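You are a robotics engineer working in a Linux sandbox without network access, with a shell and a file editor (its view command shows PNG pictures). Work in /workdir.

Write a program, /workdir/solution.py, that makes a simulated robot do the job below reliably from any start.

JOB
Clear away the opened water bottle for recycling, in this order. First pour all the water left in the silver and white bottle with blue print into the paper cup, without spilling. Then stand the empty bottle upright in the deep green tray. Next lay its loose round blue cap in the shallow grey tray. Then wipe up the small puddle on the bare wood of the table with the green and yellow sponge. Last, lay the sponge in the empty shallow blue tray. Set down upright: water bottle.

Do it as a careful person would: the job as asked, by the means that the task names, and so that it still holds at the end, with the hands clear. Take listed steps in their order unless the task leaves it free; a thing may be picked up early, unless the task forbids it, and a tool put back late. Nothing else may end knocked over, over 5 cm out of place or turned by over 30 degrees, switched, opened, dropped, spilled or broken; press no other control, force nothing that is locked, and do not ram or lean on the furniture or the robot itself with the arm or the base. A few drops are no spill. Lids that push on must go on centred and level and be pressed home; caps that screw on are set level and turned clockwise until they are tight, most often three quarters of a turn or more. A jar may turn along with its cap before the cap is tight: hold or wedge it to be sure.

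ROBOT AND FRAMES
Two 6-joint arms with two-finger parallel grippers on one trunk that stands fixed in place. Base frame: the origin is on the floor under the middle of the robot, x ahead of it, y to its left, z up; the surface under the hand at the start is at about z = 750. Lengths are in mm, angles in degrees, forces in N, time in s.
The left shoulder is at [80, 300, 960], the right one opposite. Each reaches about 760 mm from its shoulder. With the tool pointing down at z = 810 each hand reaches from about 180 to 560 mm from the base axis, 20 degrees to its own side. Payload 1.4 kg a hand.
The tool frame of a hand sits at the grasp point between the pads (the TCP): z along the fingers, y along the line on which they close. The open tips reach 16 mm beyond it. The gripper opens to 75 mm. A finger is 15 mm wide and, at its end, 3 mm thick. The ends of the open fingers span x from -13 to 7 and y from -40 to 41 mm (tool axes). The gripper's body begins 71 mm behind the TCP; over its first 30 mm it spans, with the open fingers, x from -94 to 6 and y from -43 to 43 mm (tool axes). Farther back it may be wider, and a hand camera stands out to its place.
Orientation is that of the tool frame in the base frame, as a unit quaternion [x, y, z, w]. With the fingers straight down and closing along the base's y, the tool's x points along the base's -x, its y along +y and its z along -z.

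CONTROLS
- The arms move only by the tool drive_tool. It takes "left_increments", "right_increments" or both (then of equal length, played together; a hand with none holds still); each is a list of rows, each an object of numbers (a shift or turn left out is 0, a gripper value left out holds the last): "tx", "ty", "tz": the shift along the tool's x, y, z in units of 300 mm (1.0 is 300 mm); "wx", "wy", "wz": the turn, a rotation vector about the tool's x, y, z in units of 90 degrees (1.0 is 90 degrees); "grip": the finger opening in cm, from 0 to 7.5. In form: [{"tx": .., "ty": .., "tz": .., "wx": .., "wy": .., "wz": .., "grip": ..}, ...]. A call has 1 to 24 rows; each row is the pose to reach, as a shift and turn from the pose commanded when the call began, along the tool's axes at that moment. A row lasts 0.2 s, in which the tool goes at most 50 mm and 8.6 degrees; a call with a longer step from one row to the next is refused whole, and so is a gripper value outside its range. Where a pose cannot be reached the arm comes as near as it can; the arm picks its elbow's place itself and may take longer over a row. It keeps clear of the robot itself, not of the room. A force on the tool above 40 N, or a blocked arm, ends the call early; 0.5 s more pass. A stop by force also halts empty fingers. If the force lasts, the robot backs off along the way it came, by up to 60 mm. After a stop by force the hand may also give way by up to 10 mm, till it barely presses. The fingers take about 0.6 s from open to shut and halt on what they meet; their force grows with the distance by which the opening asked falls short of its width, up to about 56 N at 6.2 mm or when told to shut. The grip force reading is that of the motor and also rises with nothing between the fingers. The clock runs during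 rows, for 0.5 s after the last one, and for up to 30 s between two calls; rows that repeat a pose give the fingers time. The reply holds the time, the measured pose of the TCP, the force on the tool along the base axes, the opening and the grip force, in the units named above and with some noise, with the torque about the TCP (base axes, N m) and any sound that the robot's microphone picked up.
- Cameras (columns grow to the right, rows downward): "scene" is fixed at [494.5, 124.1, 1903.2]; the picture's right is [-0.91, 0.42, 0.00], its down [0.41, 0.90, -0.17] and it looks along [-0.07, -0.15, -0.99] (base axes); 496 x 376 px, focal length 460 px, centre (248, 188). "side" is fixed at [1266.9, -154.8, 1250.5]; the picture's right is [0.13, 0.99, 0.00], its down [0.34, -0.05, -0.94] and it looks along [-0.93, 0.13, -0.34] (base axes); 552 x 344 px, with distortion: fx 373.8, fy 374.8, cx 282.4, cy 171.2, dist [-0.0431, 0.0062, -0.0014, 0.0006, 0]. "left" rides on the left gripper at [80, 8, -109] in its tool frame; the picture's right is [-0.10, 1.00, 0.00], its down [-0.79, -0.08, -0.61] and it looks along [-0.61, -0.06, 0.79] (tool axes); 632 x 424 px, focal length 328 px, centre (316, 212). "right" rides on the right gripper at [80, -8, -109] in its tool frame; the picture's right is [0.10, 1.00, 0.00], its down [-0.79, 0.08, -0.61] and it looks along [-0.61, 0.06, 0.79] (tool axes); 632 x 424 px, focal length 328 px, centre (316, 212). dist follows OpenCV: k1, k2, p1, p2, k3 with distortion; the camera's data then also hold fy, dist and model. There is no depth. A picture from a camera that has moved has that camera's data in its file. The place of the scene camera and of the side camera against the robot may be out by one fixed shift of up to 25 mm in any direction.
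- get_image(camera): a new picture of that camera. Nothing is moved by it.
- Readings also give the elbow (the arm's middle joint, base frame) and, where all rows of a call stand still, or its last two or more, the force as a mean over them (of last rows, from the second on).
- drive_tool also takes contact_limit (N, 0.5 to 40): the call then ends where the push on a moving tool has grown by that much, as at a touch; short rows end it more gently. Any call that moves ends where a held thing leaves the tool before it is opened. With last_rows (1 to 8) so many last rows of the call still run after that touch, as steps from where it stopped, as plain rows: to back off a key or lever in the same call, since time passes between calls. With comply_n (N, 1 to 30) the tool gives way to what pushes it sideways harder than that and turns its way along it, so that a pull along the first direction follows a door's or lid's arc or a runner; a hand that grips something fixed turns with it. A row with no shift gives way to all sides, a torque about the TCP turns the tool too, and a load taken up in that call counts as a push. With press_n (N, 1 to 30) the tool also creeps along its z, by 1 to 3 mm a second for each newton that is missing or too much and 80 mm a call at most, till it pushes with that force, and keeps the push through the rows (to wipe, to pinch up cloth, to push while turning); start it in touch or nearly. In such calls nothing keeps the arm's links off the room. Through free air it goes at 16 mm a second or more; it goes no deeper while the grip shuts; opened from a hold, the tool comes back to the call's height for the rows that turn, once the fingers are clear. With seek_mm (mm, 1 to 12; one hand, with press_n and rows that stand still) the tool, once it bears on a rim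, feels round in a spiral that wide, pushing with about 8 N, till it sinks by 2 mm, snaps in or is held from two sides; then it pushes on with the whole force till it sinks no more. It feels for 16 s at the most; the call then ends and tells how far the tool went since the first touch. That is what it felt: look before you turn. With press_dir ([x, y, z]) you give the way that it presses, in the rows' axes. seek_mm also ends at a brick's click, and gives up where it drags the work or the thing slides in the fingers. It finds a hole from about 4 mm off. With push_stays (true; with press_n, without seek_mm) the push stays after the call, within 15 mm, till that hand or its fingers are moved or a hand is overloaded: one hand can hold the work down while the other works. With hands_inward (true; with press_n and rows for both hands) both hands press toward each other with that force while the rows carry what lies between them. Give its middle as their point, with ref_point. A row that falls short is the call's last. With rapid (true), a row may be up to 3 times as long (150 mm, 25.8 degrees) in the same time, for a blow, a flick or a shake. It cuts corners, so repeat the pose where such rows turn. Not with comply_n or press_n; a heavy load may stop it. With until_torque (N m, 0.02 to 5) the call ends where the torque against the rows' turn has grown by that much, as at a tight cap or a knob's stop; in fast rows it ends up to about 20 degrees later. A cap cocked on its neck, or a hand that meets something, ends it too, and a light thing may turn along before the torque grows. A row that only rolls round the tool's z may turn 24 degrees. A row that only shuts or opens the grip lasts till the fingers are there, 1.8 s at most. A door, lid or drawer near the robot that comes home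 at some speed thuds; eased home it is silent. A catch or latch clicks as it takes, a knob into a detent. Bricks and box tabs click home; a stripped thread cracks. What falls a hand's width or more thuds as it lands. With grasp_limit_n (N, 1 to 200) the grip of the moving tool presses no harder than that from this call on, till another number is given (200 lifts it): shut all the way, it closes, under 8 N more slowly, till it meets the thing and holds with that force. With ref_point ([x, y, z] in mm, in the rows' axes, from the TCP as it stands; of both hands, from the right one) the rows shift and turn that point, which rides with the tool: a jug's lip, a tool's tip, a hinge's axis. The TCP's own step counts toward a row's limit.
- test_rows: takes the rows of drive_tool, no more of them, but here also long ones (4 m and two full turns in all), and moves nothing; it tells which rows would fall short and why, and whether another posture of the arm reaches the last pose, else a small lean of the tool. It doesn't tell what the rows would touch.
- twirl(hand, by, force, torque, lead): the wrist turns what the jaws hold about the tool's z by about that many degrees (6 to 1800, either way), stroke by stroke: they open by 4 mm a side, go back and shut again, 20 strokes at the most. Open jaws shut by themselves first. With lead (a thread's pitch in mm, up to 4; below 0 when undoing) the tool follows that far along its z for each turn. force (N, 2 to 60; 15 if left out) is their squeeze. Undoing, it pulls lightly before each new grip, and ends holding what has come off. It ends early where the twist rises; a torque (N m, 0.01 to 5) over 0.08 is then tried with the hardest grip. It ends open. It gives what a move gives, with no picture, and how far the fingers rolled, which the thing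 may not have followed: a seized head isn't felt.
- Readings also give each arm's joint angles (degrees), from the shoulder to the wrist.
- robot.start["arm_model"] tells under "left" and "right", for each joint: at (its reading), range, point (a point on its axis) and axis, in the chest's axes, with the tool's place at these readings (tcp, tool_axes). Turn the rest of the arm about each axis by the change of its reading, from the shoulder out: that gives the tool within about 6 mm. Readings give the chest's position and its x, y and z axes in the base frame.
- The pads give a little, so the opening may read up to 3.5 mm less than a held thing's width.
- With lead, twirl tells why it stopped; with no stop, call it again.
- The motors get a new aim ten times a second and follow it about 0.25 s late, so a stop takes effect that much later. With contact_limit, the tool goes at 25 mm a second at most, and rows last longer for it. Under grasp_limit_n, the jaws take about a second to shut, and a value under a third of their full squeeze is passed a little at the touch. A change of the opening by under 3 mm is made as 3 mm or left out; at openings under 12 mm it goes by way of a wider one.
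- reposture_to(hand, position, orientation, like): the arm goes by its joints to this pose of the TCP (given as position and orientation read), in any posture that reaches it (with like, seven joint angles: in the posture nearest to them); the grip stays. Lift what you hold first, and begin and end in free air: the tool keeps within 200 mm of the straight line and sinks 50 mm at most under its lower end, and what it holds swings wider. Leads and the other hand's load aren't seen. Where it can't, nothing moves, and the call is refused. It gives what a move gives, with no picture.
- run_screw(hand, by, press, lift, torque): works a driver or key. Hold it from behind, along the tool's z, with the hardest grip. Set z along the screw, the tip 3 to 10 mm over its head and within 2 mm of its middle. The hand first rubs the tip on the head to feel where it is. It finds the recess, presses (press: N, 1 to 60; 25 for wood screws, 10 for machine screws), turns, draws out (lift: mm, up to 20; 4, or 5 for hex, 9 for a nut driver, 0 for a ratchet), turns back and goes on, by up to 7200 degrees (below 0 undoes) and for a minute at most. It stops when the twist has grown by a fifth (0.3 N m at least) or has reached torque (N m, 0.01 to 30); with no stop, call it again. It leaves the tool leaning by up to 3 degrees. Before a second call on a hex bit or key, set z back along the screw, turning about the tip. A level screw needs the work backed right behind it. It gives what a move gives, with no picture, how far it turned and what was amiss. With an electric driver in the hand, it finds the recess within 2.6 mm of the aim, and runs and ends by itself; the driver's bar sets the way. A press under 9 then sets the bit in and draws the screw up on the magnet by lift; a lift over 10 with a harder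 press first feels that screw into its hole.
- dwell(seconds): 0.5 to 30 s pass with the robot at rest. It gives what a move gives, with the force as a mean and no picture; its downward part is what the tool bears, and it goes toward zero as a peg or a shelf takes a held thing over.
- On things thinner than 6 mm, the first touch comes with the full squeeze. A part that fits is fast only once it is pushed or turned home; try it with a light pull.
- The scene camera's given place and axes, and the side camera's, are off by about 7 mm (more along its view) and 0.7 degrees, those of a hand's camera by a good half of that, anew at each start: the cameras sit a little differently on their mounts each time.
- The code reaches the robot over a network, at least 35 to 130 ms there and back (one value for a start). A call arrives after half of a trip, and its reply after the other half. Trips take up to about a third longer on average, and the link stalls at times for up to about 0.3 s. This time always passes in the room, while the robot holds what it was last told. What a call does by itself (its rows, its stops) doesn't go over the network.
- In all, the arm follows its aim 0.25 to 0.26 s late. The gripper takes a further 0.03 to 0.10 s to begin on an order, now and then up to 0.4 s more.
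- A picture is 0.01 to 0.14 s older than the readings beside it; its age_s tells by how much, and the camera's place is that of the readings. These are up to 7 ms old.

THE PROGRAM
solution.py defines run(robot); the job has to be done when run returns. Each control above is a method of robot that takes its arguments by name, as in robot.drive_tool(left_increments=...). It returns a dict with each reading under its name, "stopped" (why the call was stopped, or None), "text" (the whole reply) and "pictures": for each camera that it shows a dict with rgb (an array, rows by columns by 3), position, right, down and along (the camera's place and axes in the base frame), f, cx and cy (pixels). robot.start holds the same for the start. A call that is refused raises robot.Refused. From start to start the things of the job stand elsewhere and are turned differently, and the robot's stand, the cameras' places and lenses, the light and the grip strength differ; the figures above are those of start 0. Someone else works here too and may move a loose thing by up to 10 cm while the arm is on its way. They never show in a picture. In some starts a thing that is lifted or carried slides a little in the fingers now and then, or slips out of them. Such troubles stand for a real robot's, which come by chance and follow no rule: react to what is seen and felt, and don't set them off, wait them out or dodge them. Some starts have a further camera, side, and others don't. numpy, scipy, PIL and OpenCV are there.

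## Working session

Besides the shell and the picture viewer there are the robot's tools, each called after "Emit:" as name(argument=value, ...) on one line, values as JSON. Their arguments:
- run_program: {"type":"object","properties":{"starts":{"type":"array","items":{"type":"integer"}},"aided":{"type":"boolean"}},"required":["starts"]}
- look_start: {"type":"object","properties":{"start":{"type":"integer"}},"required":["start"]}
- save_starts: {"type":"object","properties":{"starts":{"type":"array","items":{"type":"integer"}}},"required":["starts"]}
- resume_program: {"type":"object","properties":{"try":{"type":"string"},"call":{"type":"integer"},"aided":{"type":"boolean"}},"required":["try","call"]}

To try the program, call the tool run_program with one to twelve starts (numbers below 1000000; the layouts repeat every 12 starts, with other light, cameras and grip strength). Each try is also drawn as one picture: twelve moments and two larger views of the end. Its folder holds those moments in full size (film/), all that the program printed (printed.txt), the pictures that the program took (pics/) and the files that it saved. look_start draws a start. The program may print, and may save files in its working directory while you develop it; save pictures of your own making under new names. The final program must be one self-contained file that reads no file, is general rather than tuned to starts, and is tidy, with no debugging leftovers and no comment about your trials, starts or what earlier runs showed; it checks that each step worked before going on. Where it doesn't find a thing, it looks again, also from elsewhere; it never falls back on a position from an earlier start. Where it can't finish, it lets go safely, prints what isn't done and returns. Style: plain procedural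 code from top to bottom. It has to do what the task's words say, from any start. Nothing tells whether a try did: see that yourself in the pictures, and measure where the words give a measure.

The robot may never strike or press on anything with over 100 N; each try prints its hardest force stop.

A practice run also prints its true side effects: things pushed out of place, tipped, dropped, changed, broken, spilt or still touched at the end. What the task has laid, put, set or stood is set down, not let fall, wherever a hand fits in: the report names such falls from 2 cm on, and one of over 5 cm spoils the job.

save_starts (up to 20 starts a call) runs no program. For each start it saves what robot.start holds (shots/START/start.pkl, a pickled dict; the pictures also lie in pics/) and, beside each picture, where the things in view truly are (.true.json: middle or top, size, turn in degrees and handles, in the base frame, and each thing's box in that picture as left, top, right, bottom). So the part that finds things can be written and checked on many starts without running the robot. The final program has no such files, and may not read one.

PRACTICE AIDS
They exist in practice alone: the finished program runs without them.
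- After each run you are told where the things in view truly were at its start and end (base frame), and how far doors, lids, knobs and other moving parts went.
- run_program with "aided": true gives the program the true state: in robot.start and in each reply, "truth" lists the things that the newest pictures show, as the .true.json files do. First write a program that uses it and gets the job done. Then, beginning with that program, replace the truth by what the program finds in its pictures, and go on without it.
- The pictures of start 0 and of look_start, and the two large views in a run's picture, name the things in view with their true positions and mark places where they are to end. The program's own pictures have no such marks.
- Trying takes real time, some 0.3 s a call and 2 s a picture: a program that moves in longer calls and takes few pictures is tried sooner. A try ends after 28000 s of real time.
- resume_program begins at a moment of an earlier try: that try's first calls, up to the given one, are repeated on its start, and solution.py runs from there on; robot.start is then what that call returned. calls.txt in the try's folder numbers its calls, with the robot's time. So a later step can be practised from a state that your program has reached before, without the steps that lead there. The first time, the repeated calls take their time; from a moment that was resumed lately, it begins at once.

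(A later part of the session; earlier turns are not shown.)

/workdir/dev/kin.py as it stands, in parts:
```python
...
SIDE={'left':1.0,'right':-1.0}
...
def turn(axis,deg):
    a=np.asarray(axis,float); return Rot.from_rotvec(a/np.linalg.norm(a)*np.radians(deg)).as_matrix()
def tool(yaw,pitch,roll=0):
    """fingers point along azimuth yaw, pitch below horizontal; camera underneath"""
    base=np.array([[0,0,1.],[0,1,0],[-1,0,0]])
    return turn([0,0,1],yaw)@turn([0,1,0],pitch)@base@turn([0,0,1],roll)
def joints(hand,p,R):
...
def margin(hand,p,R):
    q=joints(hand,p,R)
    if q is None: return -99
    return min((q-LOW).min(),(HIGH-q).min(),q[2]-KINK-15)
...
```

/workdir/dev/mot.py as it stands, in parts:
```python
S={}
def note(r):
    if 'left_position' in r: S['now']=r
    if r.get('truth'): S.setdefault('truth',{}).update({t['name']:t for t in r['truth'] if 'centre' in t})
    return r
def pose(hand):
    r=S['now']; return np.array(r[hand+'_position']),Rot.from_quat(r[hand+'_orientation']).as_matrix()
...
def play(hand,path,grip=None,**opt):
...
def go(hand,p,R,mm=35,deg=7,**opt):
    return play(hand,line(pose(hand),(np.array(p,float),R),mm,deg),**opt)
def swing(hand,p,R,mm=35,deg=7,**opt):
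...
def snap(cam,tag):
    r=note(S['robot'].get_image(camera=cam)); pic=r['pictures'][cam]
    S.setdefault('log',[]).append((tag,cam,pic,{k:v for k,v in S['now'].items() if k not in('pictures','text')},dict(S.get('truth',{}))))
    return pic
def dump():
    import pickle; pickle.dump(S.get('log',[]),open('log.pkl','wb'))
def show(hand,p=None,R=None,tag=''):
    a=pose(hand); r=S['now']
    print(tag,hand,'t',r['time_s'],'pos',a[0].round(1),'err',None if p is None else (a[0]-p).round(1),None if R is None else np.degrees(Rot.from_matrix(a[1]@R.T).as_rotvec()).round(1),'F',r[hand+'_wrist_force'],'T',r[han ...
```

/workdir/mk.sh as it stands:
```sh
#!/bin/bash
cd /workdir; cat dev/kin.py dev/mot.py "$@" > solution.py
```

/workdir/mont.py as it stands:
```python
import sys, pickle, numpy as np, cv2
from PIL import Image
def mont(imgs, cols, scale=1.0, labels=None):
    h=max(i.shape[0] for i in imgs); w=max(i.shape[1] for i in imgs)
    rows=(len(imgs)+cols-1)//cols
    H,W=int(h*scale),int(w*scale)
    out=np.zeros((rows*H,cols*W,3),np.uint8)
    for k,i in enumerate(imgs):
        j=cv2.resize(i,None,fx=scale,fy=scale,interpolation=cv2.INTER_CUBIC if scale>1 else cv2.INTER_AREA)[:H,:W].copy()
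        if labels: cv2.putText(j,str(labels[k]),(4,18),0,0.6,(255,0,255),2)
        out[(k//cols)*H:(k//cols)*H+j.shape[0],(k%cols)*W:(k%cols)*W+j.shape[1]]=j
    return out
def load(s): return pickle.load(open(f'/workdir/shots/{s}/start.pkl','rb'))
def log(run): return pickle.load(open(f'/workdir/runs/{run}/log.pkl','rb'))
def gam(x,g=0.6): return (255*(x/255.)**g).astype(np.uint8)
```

View /workdir/pics/t.png

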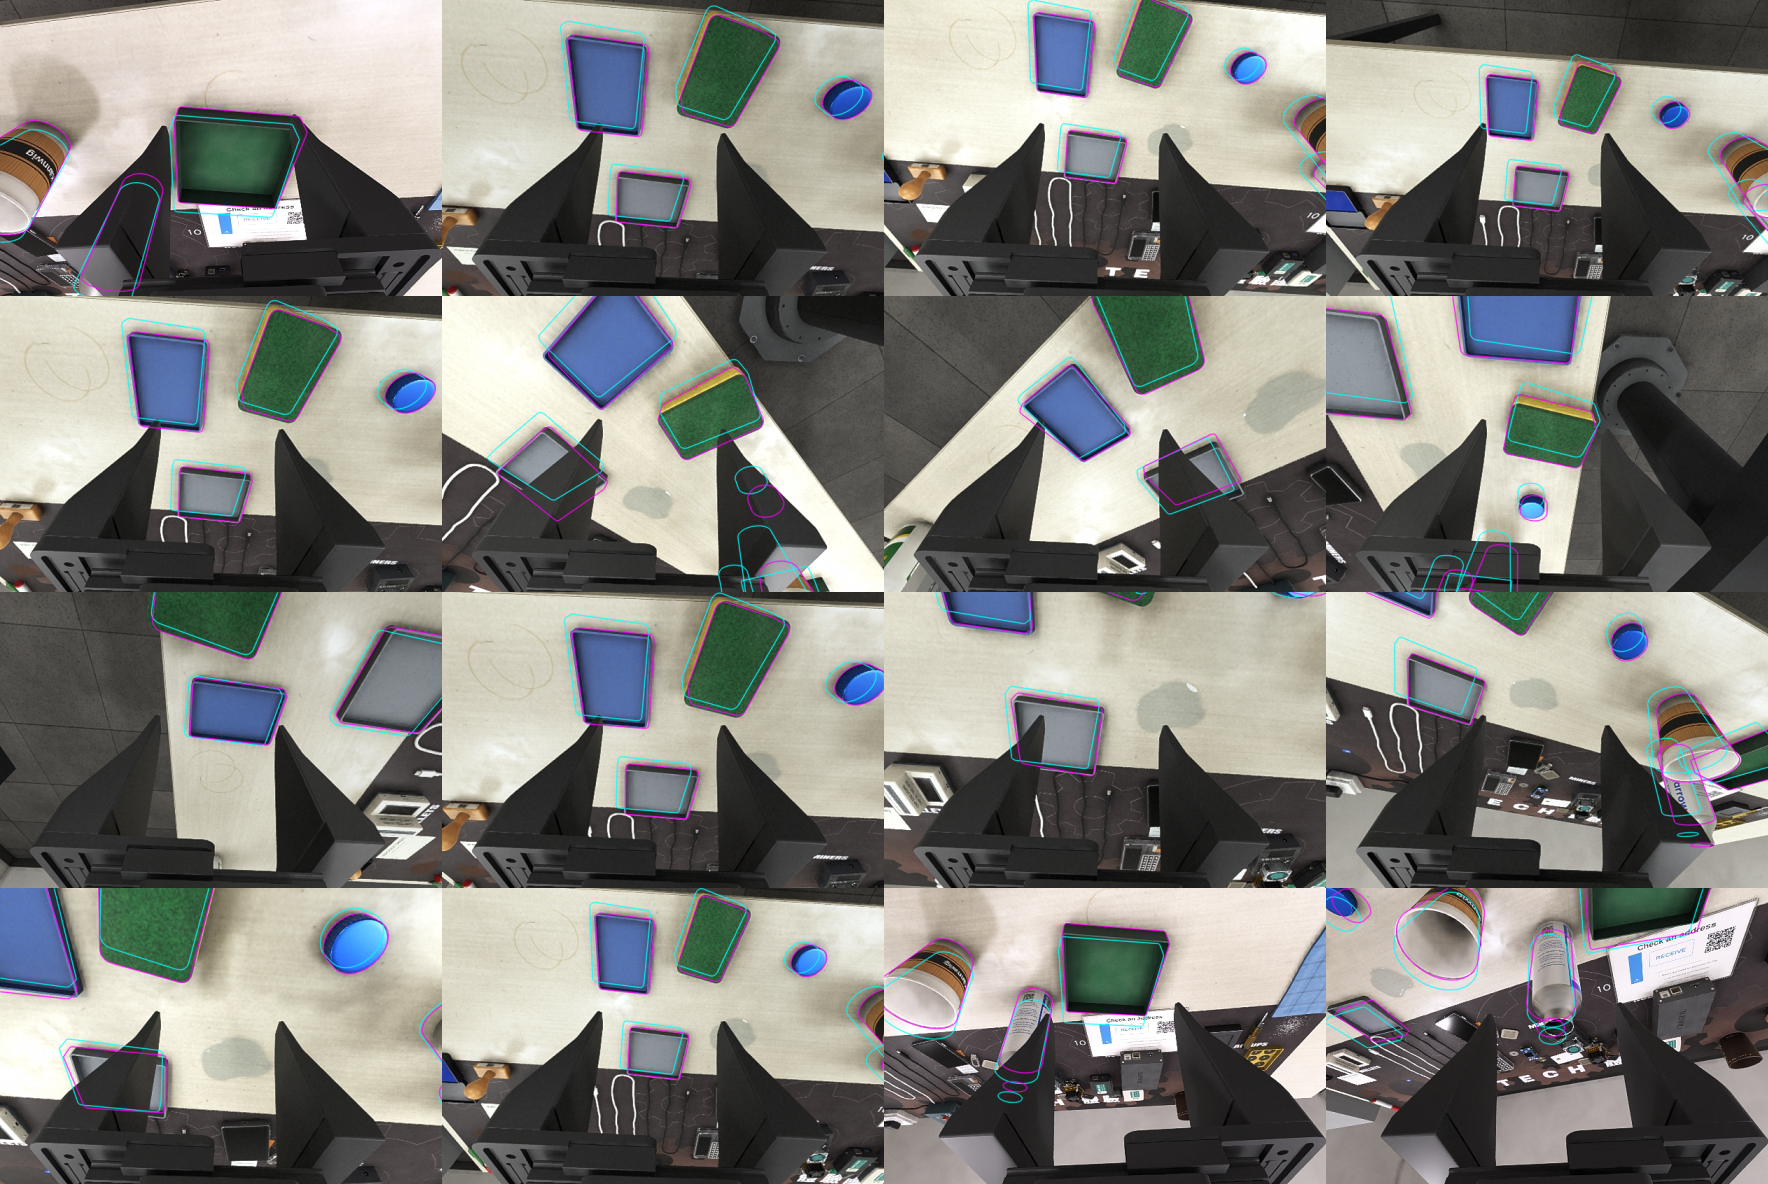

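```bash
cd /workdir && cat >> mont.py <<'EOF'
import json
def truth(s):
    T={}
    for c in ('scene','left','right','side'):
        try: t=json.load(open(f'/workdir/shots/{s}/pics/000_{c}.true.json'))
        except: continue
        for x in t['things']:
            if 'centre' in x: T[x['name']]=x
    return T
EOF
cat > dev/reach.py <<'EOF'
import sys; sys.path[:0]=['/workdir','/workdir/dev']
from mont import *; from kin import *
def pourpose(cup,al,sg,tau,p0,fl,h=100):
    Rb=turn([0,0,1],al)@turn([0,1,0],tau)
    lip=np.array([cup[0],cup[1],862+np.interp(tau,[0,60,90,135],[150,70,30,25])])-turn([0,0,1],al)@[np.interp(tau,[0,60,90,135],[60,20,15,5]),0,0]
    return lip-Rb@[16,0,180-h],Rb@tool(sg,p0,fl)
for fl in (0,180):
  for p0 in (10,20,30):
    print('flip',fl,'p0',p0)
    for s in (0,3,5,6,7,11):
        T=truth(s); b=T['water can']['centre']; c=T['paper cup']['centre']; g=T['green dice tray']['centre']
        def yaws(xy):
            az=np.degrees(np.arctan2(xy[1]-300,xy[0]-60))
            ok=[y for y in range(-180,180,5) if margin('left',np.array([xy[0],xy[1],850.]),tool(y,p0,fl))>4 and margin('left',np.array([xy[0],xy[1],850.])-70*tool(y,p0,fl)[:,2],tool(y,p0,fl))>2]
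            rs=[]
            for y in ok:
                if rs and rs[-1][1]==y-5: rs[-1][1]=y
                else: rs.append([y,y])
            return rs
        best=[]
        for al in range(-180,180,15):
            for sg in (-120,-105,-90,-75,-60,60,75,90,105,120):
                mx=-1
                for tau in range(0,146,5):
                    if margin('left',*pourpose(c,al,sg,tau,p0,fl))<4: break
                    mx=tau
                best.append((mx,-abs(abs(sg)-90),al,sg))
        best.sort(reverse=True)
        print(' ',s,'grasp',yaws(b),'tray',yaws(g),'pour',[(x[0],x[2],x[3]) for x in best[:5]])
EOF
python3 dev/reach.py
```

```text
flip 0 p0 10
  0 grasp [[-80, 50]] tray [[-65, 65]] pour [(145, 15, -60), (145, -90, 60), (140, 30, -60), (140, -75, 60), (130, 15, -75)]
  3 grasp [[-105, 25]] tray [[-65, -30], [15, 50]] pour [(145, 105, -105), (140, -165, 105), (140, -90, 60), (135, 30, -60), (130, -75, 75)]
  5 grasp [[-75, -45], [10, 40]] tray [[-45, -10], [40, 70]] pour [(140, -90, 60), (135, 30, -60), (135, 15, -60), (130, -75, 75), (125, 15, -75)]
  6 grasp [[-90, -45], [-10, 35]] tray [[-60, -25], [25, 60]] pour [(140, 30, -60), (135, -90, 60), (130, 15, -75), (125, -75, 75), (125, 45, -60)]
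  7 grasp [[-85, -50], [0, 35]] tray [[-40, -15], [45, 70]] pour [(145, 15, -60), (145, -90, 60), (135, 30, -60), (130, -75, 75), (130, -75, 60)]
  11 grasp [[-75, 55]] tray [[-35, -5], [50, 80]] pour [(145, 30, -60), (145, -75, 60), (135, -90, 60), (130, 45, -60), (125, 30, -75)]
flip 0 p0 20
  0 grasp [[-85, 50]] tray [[-70, 70]] pour [(135, -90, 60), (130, 30, -60), (125, 15, -60), (125, -105, 60), (120, 15, -75)]
  3 grasp [[-110, 35]] tray [[-75, 60]] pour [(130, 30, -60), (130, -90, 60), (120, 15, -75), (120, -75, 75), (120, 45, -60)]
  5 grasp [[-85, -25], [-15, 45]] tray [[-50, 80]] pour [(130, 30, -60), (130, -90, 60), (125, 105, -90), (120, -165, 90), (120, 15, -75)]
  6 grasp [[-100, 40]] tray [[-65, 65]] pour [(135, 30, -60), (130, -90, 60), (120, 105, -90), (120, -75, 75), (120, 45, -60)]
  7 grasp [[-90, 40]] tray [[-45, 0], [35, 80]] pour [(130, 30, -60), (130, 15, -60), (130, -90, 60), (125, -105, 60), (120, 15, -75)]
  11 grasp [[-80, 60]] tray [[-45, 85]] pour [(130, 30, -60), (130, -75, 60), (130, -90, 60), (125, 45, -60), (120, 30, -75)]
flip 0 p0 30
  0 grasp [[-85, 50]] tray [[-75, 75]] pour [(125, 30, -60), (120, -90, 60), (120, -105, 60), (115, 45, -60), (110, 75, -75)]
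  3 grasp [[-110, 35]] tray [[-80, 70]] pour [(125, 30, -60), (115, -150, 90), (115, 45, -60), (115, -105, 60), (110, 75, -90)]
  5 grasp [[-90, 55]] tray [[-60, 90]] pour [(125, 30, -60), (125, -90, 60), (120, -105, 60), (115, 45, -60), (110, 90, -90)]
  6 grasp [[-105, 50]] tray [[-75, 75]] pour [(125, -90, 60), (120, -150, 90), (120, 45, -60), (120, 30, -60), (115, 90, -90)]
  7 grasp [[-100, 50]] tray [[-55, 85]] pour [(125, 30, -60), (120, -90, 60), (120, -105, 60), (115, 45, -60), (115, 15, -60)]
  11 grasp [[-80, 65]] tray [[-55, 95]] pour [(120, 45, -60), (120, 30, -60), (120, -90, 60), (115, 60, -60), (115, -75, 60)]
flip 180 p0 10
  0 grasp [] tray [[65, 65]] pour [(145, 90, -60), (50, -30, 60), (30, -30, -75), (25, -15, -90), (15, 0, -105)]
  3 grasp [[-105, -105], [30, 30]] tray [[-75, -70], [55, 60]] pour [(10, -15, -90), (10, 0, -105), (5, -75, 120), (0, 15, -120), (-1, 165, 90)]
  5 grasp [[-85, -80], [45, 45]] tray [[-50, -50], [75, 80]] pour [(25, -15, -90), (10, 0, -105), (10, -30, -75), (10, -60, 105), (5, -75, 120)]
  6 grasp [[-95, -95], [35, 35]] tray [[-65, -60], [65, 65]] pour [(35, -45, 90), (20, -30, 75), (0, -60, 105), (-1, 165, 90), (-1, 165, -90)]
  7 grasp [[-90, -90], [35, 40]] tray [[-50, -45], [75, 80]] pour [(145, 105, -75), (145, 90, -60), (125, 120, -90), (120, 165, 90), (65, -45, 75)]
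  11 grasp [[-75, -75], [60, 60]] tray [[-45, -40], [85, 85]] pour [(145, -165, 75), (125, 135, -90), (125, -180, 90), (65, 0, -90), (60, -15, -75)]
flip 180 p0 20
  0 grasp [[-85, -80], [50, 50]] tray [[-70, -65], [60, 70]] pour [(145, 105, -75), (145, -165, 75), (145, 90, -60), (145, -150, 60), (120, 120, -90)]
  3 grasp [[-110, -100], [25, 35]] tray [[-80, -65], [50, 65]] pour [(25, 15, -120), (10, 0, -105), (0, -15, -90), (-1, 165, 90), (-1, 165, -90)]
  5 grasp [[-95, -75], [40, 55]] tray [[-60, -45], [70, 90]] pour [(40, -30, 60), (25, 0, -105), (25, 15, -120), (20, -15, -90), (20, -75, 120)]
  6 grasp [[-100, -90], [35, 45]] tray [[-75, -60], [60, 75]] pour [(35, -30, -60), (30, -60, 105), (20, -45, 90), (15, -30, 75), (10, -75, 120)]
  7 grasp [[-100, -85], [35, 50]] tray [[-60, -40], [70, 90]] pour [(145, 105, -75), (145, 90, -60), (115, 120, -90), (55, -60, 90), (50, -45, 75)]
  11 grasp [[-80, -70], [55, 60]] tray [[-55, -35], [80, 95]] pour [(145, -165, 75), (145, -150, 60), (115, -180, 90), (50, 0, -90), (50, -45, 90)]
flip 180 p0 30
  0 grasp [[-85, -80], [45, 50]] tray [[-75, -60], [60, 75]] pour [(140, 90, -60), (140, -150, 60), (130, 105, -75), (125, -165, 75), (110, 120, -90)]
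  3 grasp [[-110, -100], [25, 35]] tray [[-85, -65], [50, 70]] pour [(25, -30, 60), (0, 0, -105), (-1, 165, 90), (-1, 165, -90), (-1, 150, 90)]
  5 grasp [[-100, -75], [35, 60]] tray [[-65, -40], [70, 95]] pour [(40, -45, 75), (35, -30, 60), (30, 15, -120), (20, 0, -105), (15, -15, -90)]
  6 grasp [[-105, -85], [30, 50]] tray [[-80, -55], [55, 80]] pour [(30, -15, -75), (30, -75, 120), (25, -30, -60), (20, -60, 105), (15, -45, 90)]
  7 grasp [[-105, -80], [30, 55]] tray [[-65, -40], [70, 95]] pour [(140, 90, -60), (140, -150, 60), (125, 105, -75), (125, -165, 75), (110, 120, -90)]
  11 grasp [[-80, -70], [50, 65]] tray [[-60, -35], [75, 100]] pour [(140, 90, -60), (140, -135, 60), (140, -150, 60), (55, 165, 105), (55, 150, -105)]
```

```bash
cd /workdir && cat > dev/reach2.py <<'EOF'
import sys; sys.path[:0]=['/workdir','/workdir/dev']
from mont import *; from kin import *
np.set_printoptions(precision=0,suppress=True,linewidth=200)
def pourpose(cup,al,sg,tau,p0,fl=0,h=100):
    Rb=turn([0,0,1],al)@turn([0,1,0],tau)
    lip=np.array([cup[0],cup[1],862+np.interp(tau,[0,60,90,135],[150,70,30,25])])-turn([0,0,1],al)@[np.interp(tau,[0,60,90,135],[60,20,15,5]),0,0]
    return lip-Rb@[16,0,180-h],Rb@tool(sg,p0,fl)
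for p0 in (15,20,25):
    print('p0',p0)
    for rad in (400,450,500,550,600,650,700):
        c=[60+rad,300]
        best=[]
        for al in range(-150,0,5):
            for sg in range(10,91,5):
                m=[margin('left',*pourpose(c,al,sg,tau,p0)) for tau in (40,70,100,120,130,135,140)]
                best.append((round(min(m),1),al,sg))
        best.sort(reverse=True)
        _,al,sg=best[0]
        print(' ',rad,[(float(a),b,c_) for a,b,c_ in best[:4]],joints('left',*pourpose(c,al,sg,140,p0)),joints('left',*pourpose(c,al,sg,40,p0)))
EOF
python3 dev/reach2.py
```

```text
p0 15
  400 [(20.8, -85, 20), (20.5, -90, 25), (20.0, -80, 20), (20.0, -85, 15)] [ 19.  34.  99.  54. 157. -69.] [-23.  20. 100.  49.  53. -93.]
  450 [(21.1, -90, 20), (20.7, -85, 20), (20.2, -90, 25), (19.8, -85, 30)] [ 17.  37.  94.  38. 157. -88.] [-21.  34.  80.  57.  52. -96.]
  500 [(21.4, -90, 20), (20.7, -85, 20), (20.2, -85, 25), (19.4, -80, 25)] [ 15.  46.  78.  41. 157. -92.] [-18.  45.  61.  63.  53. -93.]
  550 [(20.6, -85, 25), (19.0, -80, 30), (17.6, -75, 40), (17.2, -75, 35)] [ 14.  57.  59.  46. 157. -93.] [-16.  48.  58.  53.  55. -80.]
  600 [(15.0, -70, 45), (14.7, -75, 40), (13.8, -65, 50), (13.7, -80, 35)] [  13.   63.   55.   22.  162. -103.] [-10.  35.  88.   7.  77. -47.]
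  650 [(2.0, -75, 45), (0.9, -70, 50), (-1.4, -65, 55), (-5.3, -85, 40)] [  11.   74.   35.   19.  157. -116.] [-10.  49.  64.  19.  73. -51.]
  700 [(-15.3, -120, 90), (-16.6, -80, 55), (-16.7, -115, 90), (-18.1, -75, 60)] [  -7.   80.   54.  -57.   64. -133.] [-11.  79.  30.  -5.  60. -48.]
p0 20
  400 [(17.1, -90, 15), (16.3, -85, 20), (15.9, -95, 20), (15.8, -90, 20)] [ 19.  37.  97.  57. 161. -68.] [ -21.   26.   89.   60.   58. -101.]
  450 [(16.8, -90, 15), (16.3, -90, 25), (16.0, -90, 20), (16.0, -95, 20)] [ 17.  45.  82.  58. 161. -74.] [-19.  37.  73.  65.  58. -98.]
  500 [(16.4, -90, 20), (15.8, -85, 20), (15.6, -85, 30), (15.1, -85, 25)] [ 15.  48.  78.  39. 162. -92.] [-17.  44.  61.  62.  58. -91.]
  550 [(15.5, -85, 25), (14.0, -80, 30), (13.5, -80, 35), (12.7, -75, 40)] [ 14.  59.  58.  44. 162. -93.] [-15.  48.  56.  54.  60. -79.]
  600 [(10.7, -75, 40), (10.3, -70, 45), (10.2, -80, 35), (8.4, -65, 50)] [  13.   65.   53.   21.  165. -107.] [-10.  41.  74.  24.  74. -55.]
  650 [(-4.6, -140, 90), (-5.1, -75, 45), (-6.7, -70, 50), (-7.4, -135, 90)] [ -10.   80.   59.  -71.   45. -123.] [-13.  79.  25.   9.  43. -59.]
  700 [(-14.1, -120, 90), (-15.9, -115, 90), (-17.6, -110, 90), (-18.6, -115, 85)] [  -5.   83.   51.  -61.   69. -132.] [-10.  80.  24.   3.  65. -49.]
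p0 25
  400 [(12.6, -90, 15), (12.0, -85, 20), (11.8, -95, 15), (11.7, -95, 20)] [ 19.  42.  94.  64. 165. -61.] [-19.  25.  91.  58.  63. -98.]
  450 [(12.4, -95, 20), (12.1, -90, 15), (12.0, -95, 15), (11.5, -95, 10)] [  17.   36.  105.   11.  165. -106.] [-17.  35.  76.  59.  62. -97.]
  500 [(11.9, -90, 15), (11.4, -90, 20), (11.0, -85, 20), (10.7, -85, 30)] [ 15.  58.  61.  64. 166. -76.] [-15.  49.  51.  72.  64. -94.]
  550 [(10.6, -85, 25), (9.0, -80, 30), (7.5, -80, 35), (7.4, -75, 40)] [ 14.  61.  58.  41. 167. -94.] [-13.  49.  54.  56.  66. -78.]
  600 [(3.3, -80, 35), (2.8, -75, 40), (-0.0, -70, 45), (-0.3, -85, 30)] [  13.   67.   53.   14.  167. -115.] [-11.  50.  55.  42.  72. -63.]
  650 [(-5.1, -140, 90), (-5.9, -135, 90), (-8.5, -130, 90), (-10.6, -135, 85)] [  -9.   83.   58.  -75.   51. -121.] [-11.  78.  24.  14.  48. -61.]
  700 [(-15.4, -115, 90), (-17.5, -110, 90), (-19.5, -105, 90), (-20.0, -110, 85)] [  -3.   86.   49.  -64.   79. -133.] [ -8.  75.  31.   3.  75. -48.]
```

```bash
cd /workdir && cat > dev/e2.py <<'EOF'
def run(robot):
    S['robot']=robot; note(robot.start)
    try: main()
    finally: dump()
def at(hand,p,R,tag,how=None,pic=True,**o):
    r=(how or go)(hand,p,R,**o); show(hand,np.array(p),R,tag)
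    if pic: snap(hand,tag)
    return r
def fine(hand,p,R,tag,**o):
    at(hand,p,R,tag,pic=False,**o); at(hand,p,R,tag+'b',**o)
def grip(hand,w,**o):
    r=note(S['robot'].drive_tool(**{hand+'_increments':[{'grip':w/10}]*2},**o)); show(hand,tag='grip'); print(r['stopped'],[l for l in r['text'].split('\n') if 'sound' in l or 'hear' in l])
def pourpose(cup,al,sg,tau,p0,h=100):
    Rb=turn([0,0,1],al)@turn([0,1,0],tau)
    lip=np.array([cup[0],cup[1],862+np.interp(tau,[0,45,70,90,110,135],[130,90,50,32,25,25])])-turn([0,0,1],al)@[np.interp(tau,[0,45,70,90,135],[90,35,15,15,5]),0,0]
    return lip-Rb@[16,0,180-h],Rb@tool(sg,p0)
def main():
    for h in SIDE:
        snap(h,'start'); p,R=pose(h); go(h,p+[0,0,100],R)
    swing('left',[330,520,1020],tool(35,65)); swing('right',[330,-520,1020],tool(-35,65))
    snap('scene','parked')
    T=S['truth']; up=np.array([0,0,1.])
    b=np.array(T['water can']['centre']); b[2]=850; az=np.degrees(np.arctan2(b[1]-300,b[0]-60)); u=turn(up,az)[:,0]
    at('left',b-u*110+up*160,tool(az,75),'l1',swing)
    at('left',b-u*85+up*60,tool(az,35),'l3',swing)
    R=tool(az,18)
    fine('left',b-u*65,R,'l4')
    fine('left',b,R,'l5',mm=10)
    grip('left',0); snap('left','held'); snap('side','held')
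    at('left',b+up*60,R,'lift',mm=12); snap('side','lift'); print(S['truth']['water can'])
    c=np.array(T['paper cup']['centre']); az=np.degrees(np.arctan2(c[1]-300,c[0]-60))
    at('right',[c[0]-110,c[1]-200,930],tool(55,50),'watch',swing)
    P=lambda t: pourpose(c,az-75,45,t,18)
    at('left',*P(0),'p0',mm=15,deg=3)
    t0=0
    for t1,step in ((50,3),(70,2),(80,1.5),(90,1.5),(100,1.5),(115,2),(135,2),(135,2)):
        n=int(max(5,np.ceil((t1-t0)/step))); r=play('left',[P(t) for t in np.linspace(t0,t1,n+1)[1:]]); t0=t1
        show('left',*P(t1),f'tau{t1}'); snap('right',f'tau{t1}'); snap('left',f'tau{t1}'); print('   ',S['truth']['water can'],S['truth']['paper cup'],[l for l in r['text'].split('\n') if 'sound' in l or 'hear' in l])
    snap('side','poured'); snap('scene','poured')
    play('left',[P(t) for t in np.linspace(135,0,28)[1:]])
    snap('scene','back')
    g=np.array(T['green dice tray']['centre']); g[2]=852; az=np.degrees(np.arctan2(g[1]-300,g[0]-60)); R=tool(az,18); u=turn(up,az)[:,0]
    at('left',g+up*70,R,'over',mm=20,deg=4)
    at('left',g+up*15,R,'low',mm=10)
    at('left',g-up*15,R,'touch',mm=3,contact_limit=6)
    print(S['truth']['water can'])
    grip('left',75); p,R=pose('left'); at('left',p-u*70+up*10,R,'away',mm=10); at('left',p-u*90+up*120,tool(az,40),'away2')
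    swing('left',[330,520,1020],tool(35,65))
    k=np.array(T['water can cap']['centre']); R=tool(20,90)
    at('right',k+up*120,R,'c0',swing); fine('right',k+up*50,R,'c1',mm=15)
    at('right',k-up*10,R,'c2',mm=3,contact_limit=6); p,_=pose('right'); at('right',p+up*3,R,'c3')
    grip('right',0,grasp_limit_n=20); at('right',p+up*70,R,'c4',mm=15)
    k=np.array(T['grey plate tray']['centre']); R=tool(0,90)
    at('right',k+up*70,R,'c5'); at('right',k+up*25,R,'c6',mm=10); at('right',k-up*10,R,'c7',mm=3,contact_limit=6); grip('right',55); p,_=pose('right'); at('right',p+up*70,R,'c8',mm=15); grip('right',75)
    t=T['sponge']; cs=np.array(t['corners'])[:,:2]; e=max([cs[1]-cs[0],cs[2]-cs[1]],key=np.linalg.norm); yaw=(np.degrees(np.arctan2(e[1],e[0]))+90)%180-90
    k=np.array(t['centre'])+[5,2,0]; R=tool(yaw,90)
    at('right',k+up*120,R,'s0'); fine('right',k+up*50,R,'s1',mm=15); k[2]=780; fine('right',k,R,'s2',mm=8)
    grip('right',0,grasp_limit_n=20); snap('right','s3'); snap('side','s3'); at('right',k+up*70,R,'s4',mm=15); print(S['truth']['sponge'])
    w=np.array([550,-165,780.]); R=tool(0,90)
    at('right',w+up*60+[-50,0,0],R,'w0'); at('right',w+up*15+[-50,0,0],R,'w1',mm=10); at('right',w-up*20+[-50,0,0],R,'w2',mm=3,contact_limit=6)
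    p,_=pose('right')
    for j,dx in enumerate((80,0,80,0)):
        at('right',p+[dx,0,0],R,f'w3{j}',mm=10,press_n=5); print(S['truth']['sponge'])
    p,_=pose('right'); at('right',p+up*80,R,'w4',mm=15); snap('side','w4')
    t=T['blue card tray']; k=np.array(t['centre'])+[5,2,0]; k[2]=782; R=tool((t['yaw']+180)%180-90,90)
    at('right',k+up*80,R,'b0'); fine('right',k+up*25,R,'b1',mm=10); at('right',k-up*20,R,'b2',mm=3,contact_limit=5); grip('right',75); p,_=pose('right'); at('right',p+up*90,R,'b3',mm=12); print(S['truth']['sponge'])
    swing('right',[330,-520,1020],tool(-35,65)); snap('scene','end')
EOF
./mk.sh dev/e2.py
```

```text
(no output)
```

Emit:
run_program(starts=[0], aided=true)

```text
start 0: the program ran to its end; ended at 136 s after 133 calls; force stops 0; side effects: sponge was laid on the spill, not wiped over it; picture: runs/004_start0/film.png
truly, at the start (base frame, mm): water can middle [579.0, 146.0, 840.0], turned -147.0 degrees; paper cup middle [475.0, 46.0, 806.0], turned -175.0 degrees; green dice tray top [531.0, 292.0, 752.0], turned -11.0 degrees; water can cap middle [410.0, -100.0, 758.0], turned -90.0 degrees; grey plate tray top [599.0, -306.0, 752.0], turned -94.0 degrees; sponge middle [390.0, -242.0, 766.0]; blue card tray top [421.0, -358.0, 752.0], turned 177.0 degrees; blue card tray middle [421.0, -358.0, 755.0], turned 87.0 degrees; green dice tray middle [531.0, 292.0, 764.0], turned -101.0 degrees; grey plate tray middle [599.0, -306.0, 756.0], turned 176.0 degrees; round power plug middle [710.0, -235.0, 755.0], turned 90.0 degrees; laminated guide board middle [707.0, 330.0, 752.0], turned 180.0 degrees; touchscreen wallet side button middle [681.0, -107.0, 757.0], slid to -0.0 (shut 0.0, open 0.0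); white charging plug middle [711.0, -435.0, 754.0], turned 90.0 degrees; black touchscreen wallet middle [716.0, -137.0, 756.0], turned -169.0 degrees; chip card reader middle [700.0, -516.0, 771.0], turned -180.0 degrees
truly, at the end (base frame, mm): water can middle [542.0, 296.0, 842.0], turned -131.0 degrees; paper cup middle [475.0, 46.0, 806.0], turned -175.0 degrees; green dice tray top [531.0, 292.0, 752.0], turned -11.0 degrees; water can cap middle [538.0, -244.0, 764.0], turned -95.0 degrees; grey plate tray top [599.0, -306.0, 752.0], turned -94.0 degrees; sponge middle [422.0, -355.0, 771.0]; blue card tray top [421.0, -358.0, 752.0], turned 177.0 degrees; blue card tray middle [421.0, -358.0, 755.0], turned 87.0 degrees; spray bottle middle [410.0, -775.0, 885.0], turned -90.0 degrees; microfibre cloth middle [516.0, 769.0, 753.0], its own corners [[345.0, 933.0, 753.0], [354.0, 609.0, 754.0], [677.0, 612.0, 754.0], [668.0, 935.0, 755.0]], 100% lying open; green dice tray middle [531.0, 292.0, 764.0], turned -101.0 degrees; rubber stamp middle [660.0, -630.0, 790.0], turned -90.0 degrees; grey plate tray middle [599.0, -306.0, 756.0], turned 176.0 degrees; chip card reader middle [700.0, -516.0, 771.0], turned -180.0 degrees
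truly, parts that move: touchscreen wallet side button slides from 0 (shut) to 0 (open) mm: -0 at the start, -0 to -0 on the way, -0 at the end; centre punch tip slides from 0 (shut) to 12 (open) mm: -0 at the start, -0 to -0 on the way, -0 at the end; cased miner fan turns from 0 (shut) to 360 (open) degrees: 0 at the start, 0 to 0 on the way, 0 at the end
.2]
{'name': 'sponge', 'centre': [515.0, -161.0, 768.0], 'corners': [[554.0, -193.0, 760.0], [553.0, -129.0, 762.0], [474.0, -129.0, 756.0], [474.0, -192.0, 779.0]], 'top_z': 786.0}
w32 right t 118.5 pos [ 535.3 -159.4  792.6] err [-42.7   5.1   3.3] [ 1.1 -1.7  0. ] F [-6.7, 0.2, 8.5] T [-0.08, -0.07, -0.03] w 23.6 17.4 q [14.9, 78.6, 0.0, 20.2, 79.3, 89.4, 15.0]
{'name': 'sponge', 'centre': [516.0, -162.0, 767.0], 'corners': [[555.0, -194.0, 757.0], [553.0, -130.0, 760.0], [474.0, -130.0, 757.0], [475.0, -193.0, 779.0]], 'top_z': 785.0}
w33 right t 120.1 pos [ 508.5 -165.3  775.4] err [ 10.5  -0.8 -13.9] [ 0.8 -1.3 -0.1] F [10.2, 4.0, 3.9] T [-0.01, -0.07, 0.06] w 23.6 18.0 q [15.1, 64.7, 0.0, 51.9, 62.0, 89.6, 15.2]
{'name': 'sponge', 'centre': [514.0, -163.0, 767.0], 'corners': [[554.0, -194.0, 757.0], [551.0, -131.0, 762.0], [473.0, -130.0, 756.0], [473.0, -194.0, 778.0]], 'top_z': 785.0}
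w4 right t 122.2 pos [ 501.7 -169.6  839.1] err [ -6.8  -4.3 -16.3] [-1.8  3.4 -0.1] F [-12.8, -4.6, -1.1] T [0.13, -0.28, 0.03] w 23.4 16.7 q [15.3, 69.6, 0.0, 28.7, 85.4, 90.8, 15.5]
b0 right t 124.1 pos [ 417.8 -358.6  863.5] err [-8.2 -2.6  1.5] [-0.8  3.2  0. ] F [9.6, -1.0, -0.2] T [-0.02, 0.05, -0.03] w 23.4 16.4 q [-8.1, 36.6, 0.0, 83.4, 63.1, 91.3, -5.1]
b1 right t 126.0 pos [ 429.  -356.6  814. ] err [ 3.  -0.6  7. ] [-0.6 -1.4  0.1] F [0.7, 0.7, -0.2] T [-0.03, 0.0, 0.0] w 23.4 16.2 q [-8.0, 38.6, 0.0, 91.4, 48.7, 90.4, -5.1]
b1b right t 126.8 pos [ 424.2 -356.3  804.4] err [-1.8 -0.3 -2.6] [ 0.   0.2 -0.1] F [-0.6, 0.8, 0.2] T [-0.04, 0.03, -0.02] w 23.4 15.9 q [-8.2, 40.1, 0.0, 91.4, 48.7, 90.0, -5.1]
STOP right stopped in row 11 (right hand): the force on the tool changed by as much as was asked; the commanded pose now lies on the row's line, as far along as the tool got
b2 right t 129.6 pos [ 426.  -355.3  788.1] err [ 0.   0.7 26.1] [0.4 0.3 0. ] F [-0.5, 0.5, 1.5] T [-0.02, 0.0, -0.01] w 23.4 16.4 q [-8.1, 42.4, 0.0, 91.6, 46.5, 89.7, -5.1]
grip right t 131.1 pos [ 425.9 -354.5  787.1] err None None F [1.7, -0.6, -0.3] T [0.03, 0.03, 0.03] w 75.0 0.1 q [-8.1, 42.4, 0.0, 91.8, 46.2, 89.5, -5.1]
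None []
b3 right t 133.3 pos [ 422.  -354.2  870.6] err [-3.9  0.3 -6.5] [0.6 1.1 0. ] F [-2.3, 0.3, -1.8] T [0.02, -0.08, -0.03] w 75.0 0.0 q [-8.1, 35.1, 0.0, 84.0, 62.2, 89.6, -5.1]
{'name': 'sponge', 'centre': [422.0, -355.0, 771.0], 'corners': [[469.0, -328.0, 762.0], [380.0, -320.0, 762.0], [374.0, -382.0, 780.0], [464.0, -390.0, 780.0]], 'top_z': 790.0}
```

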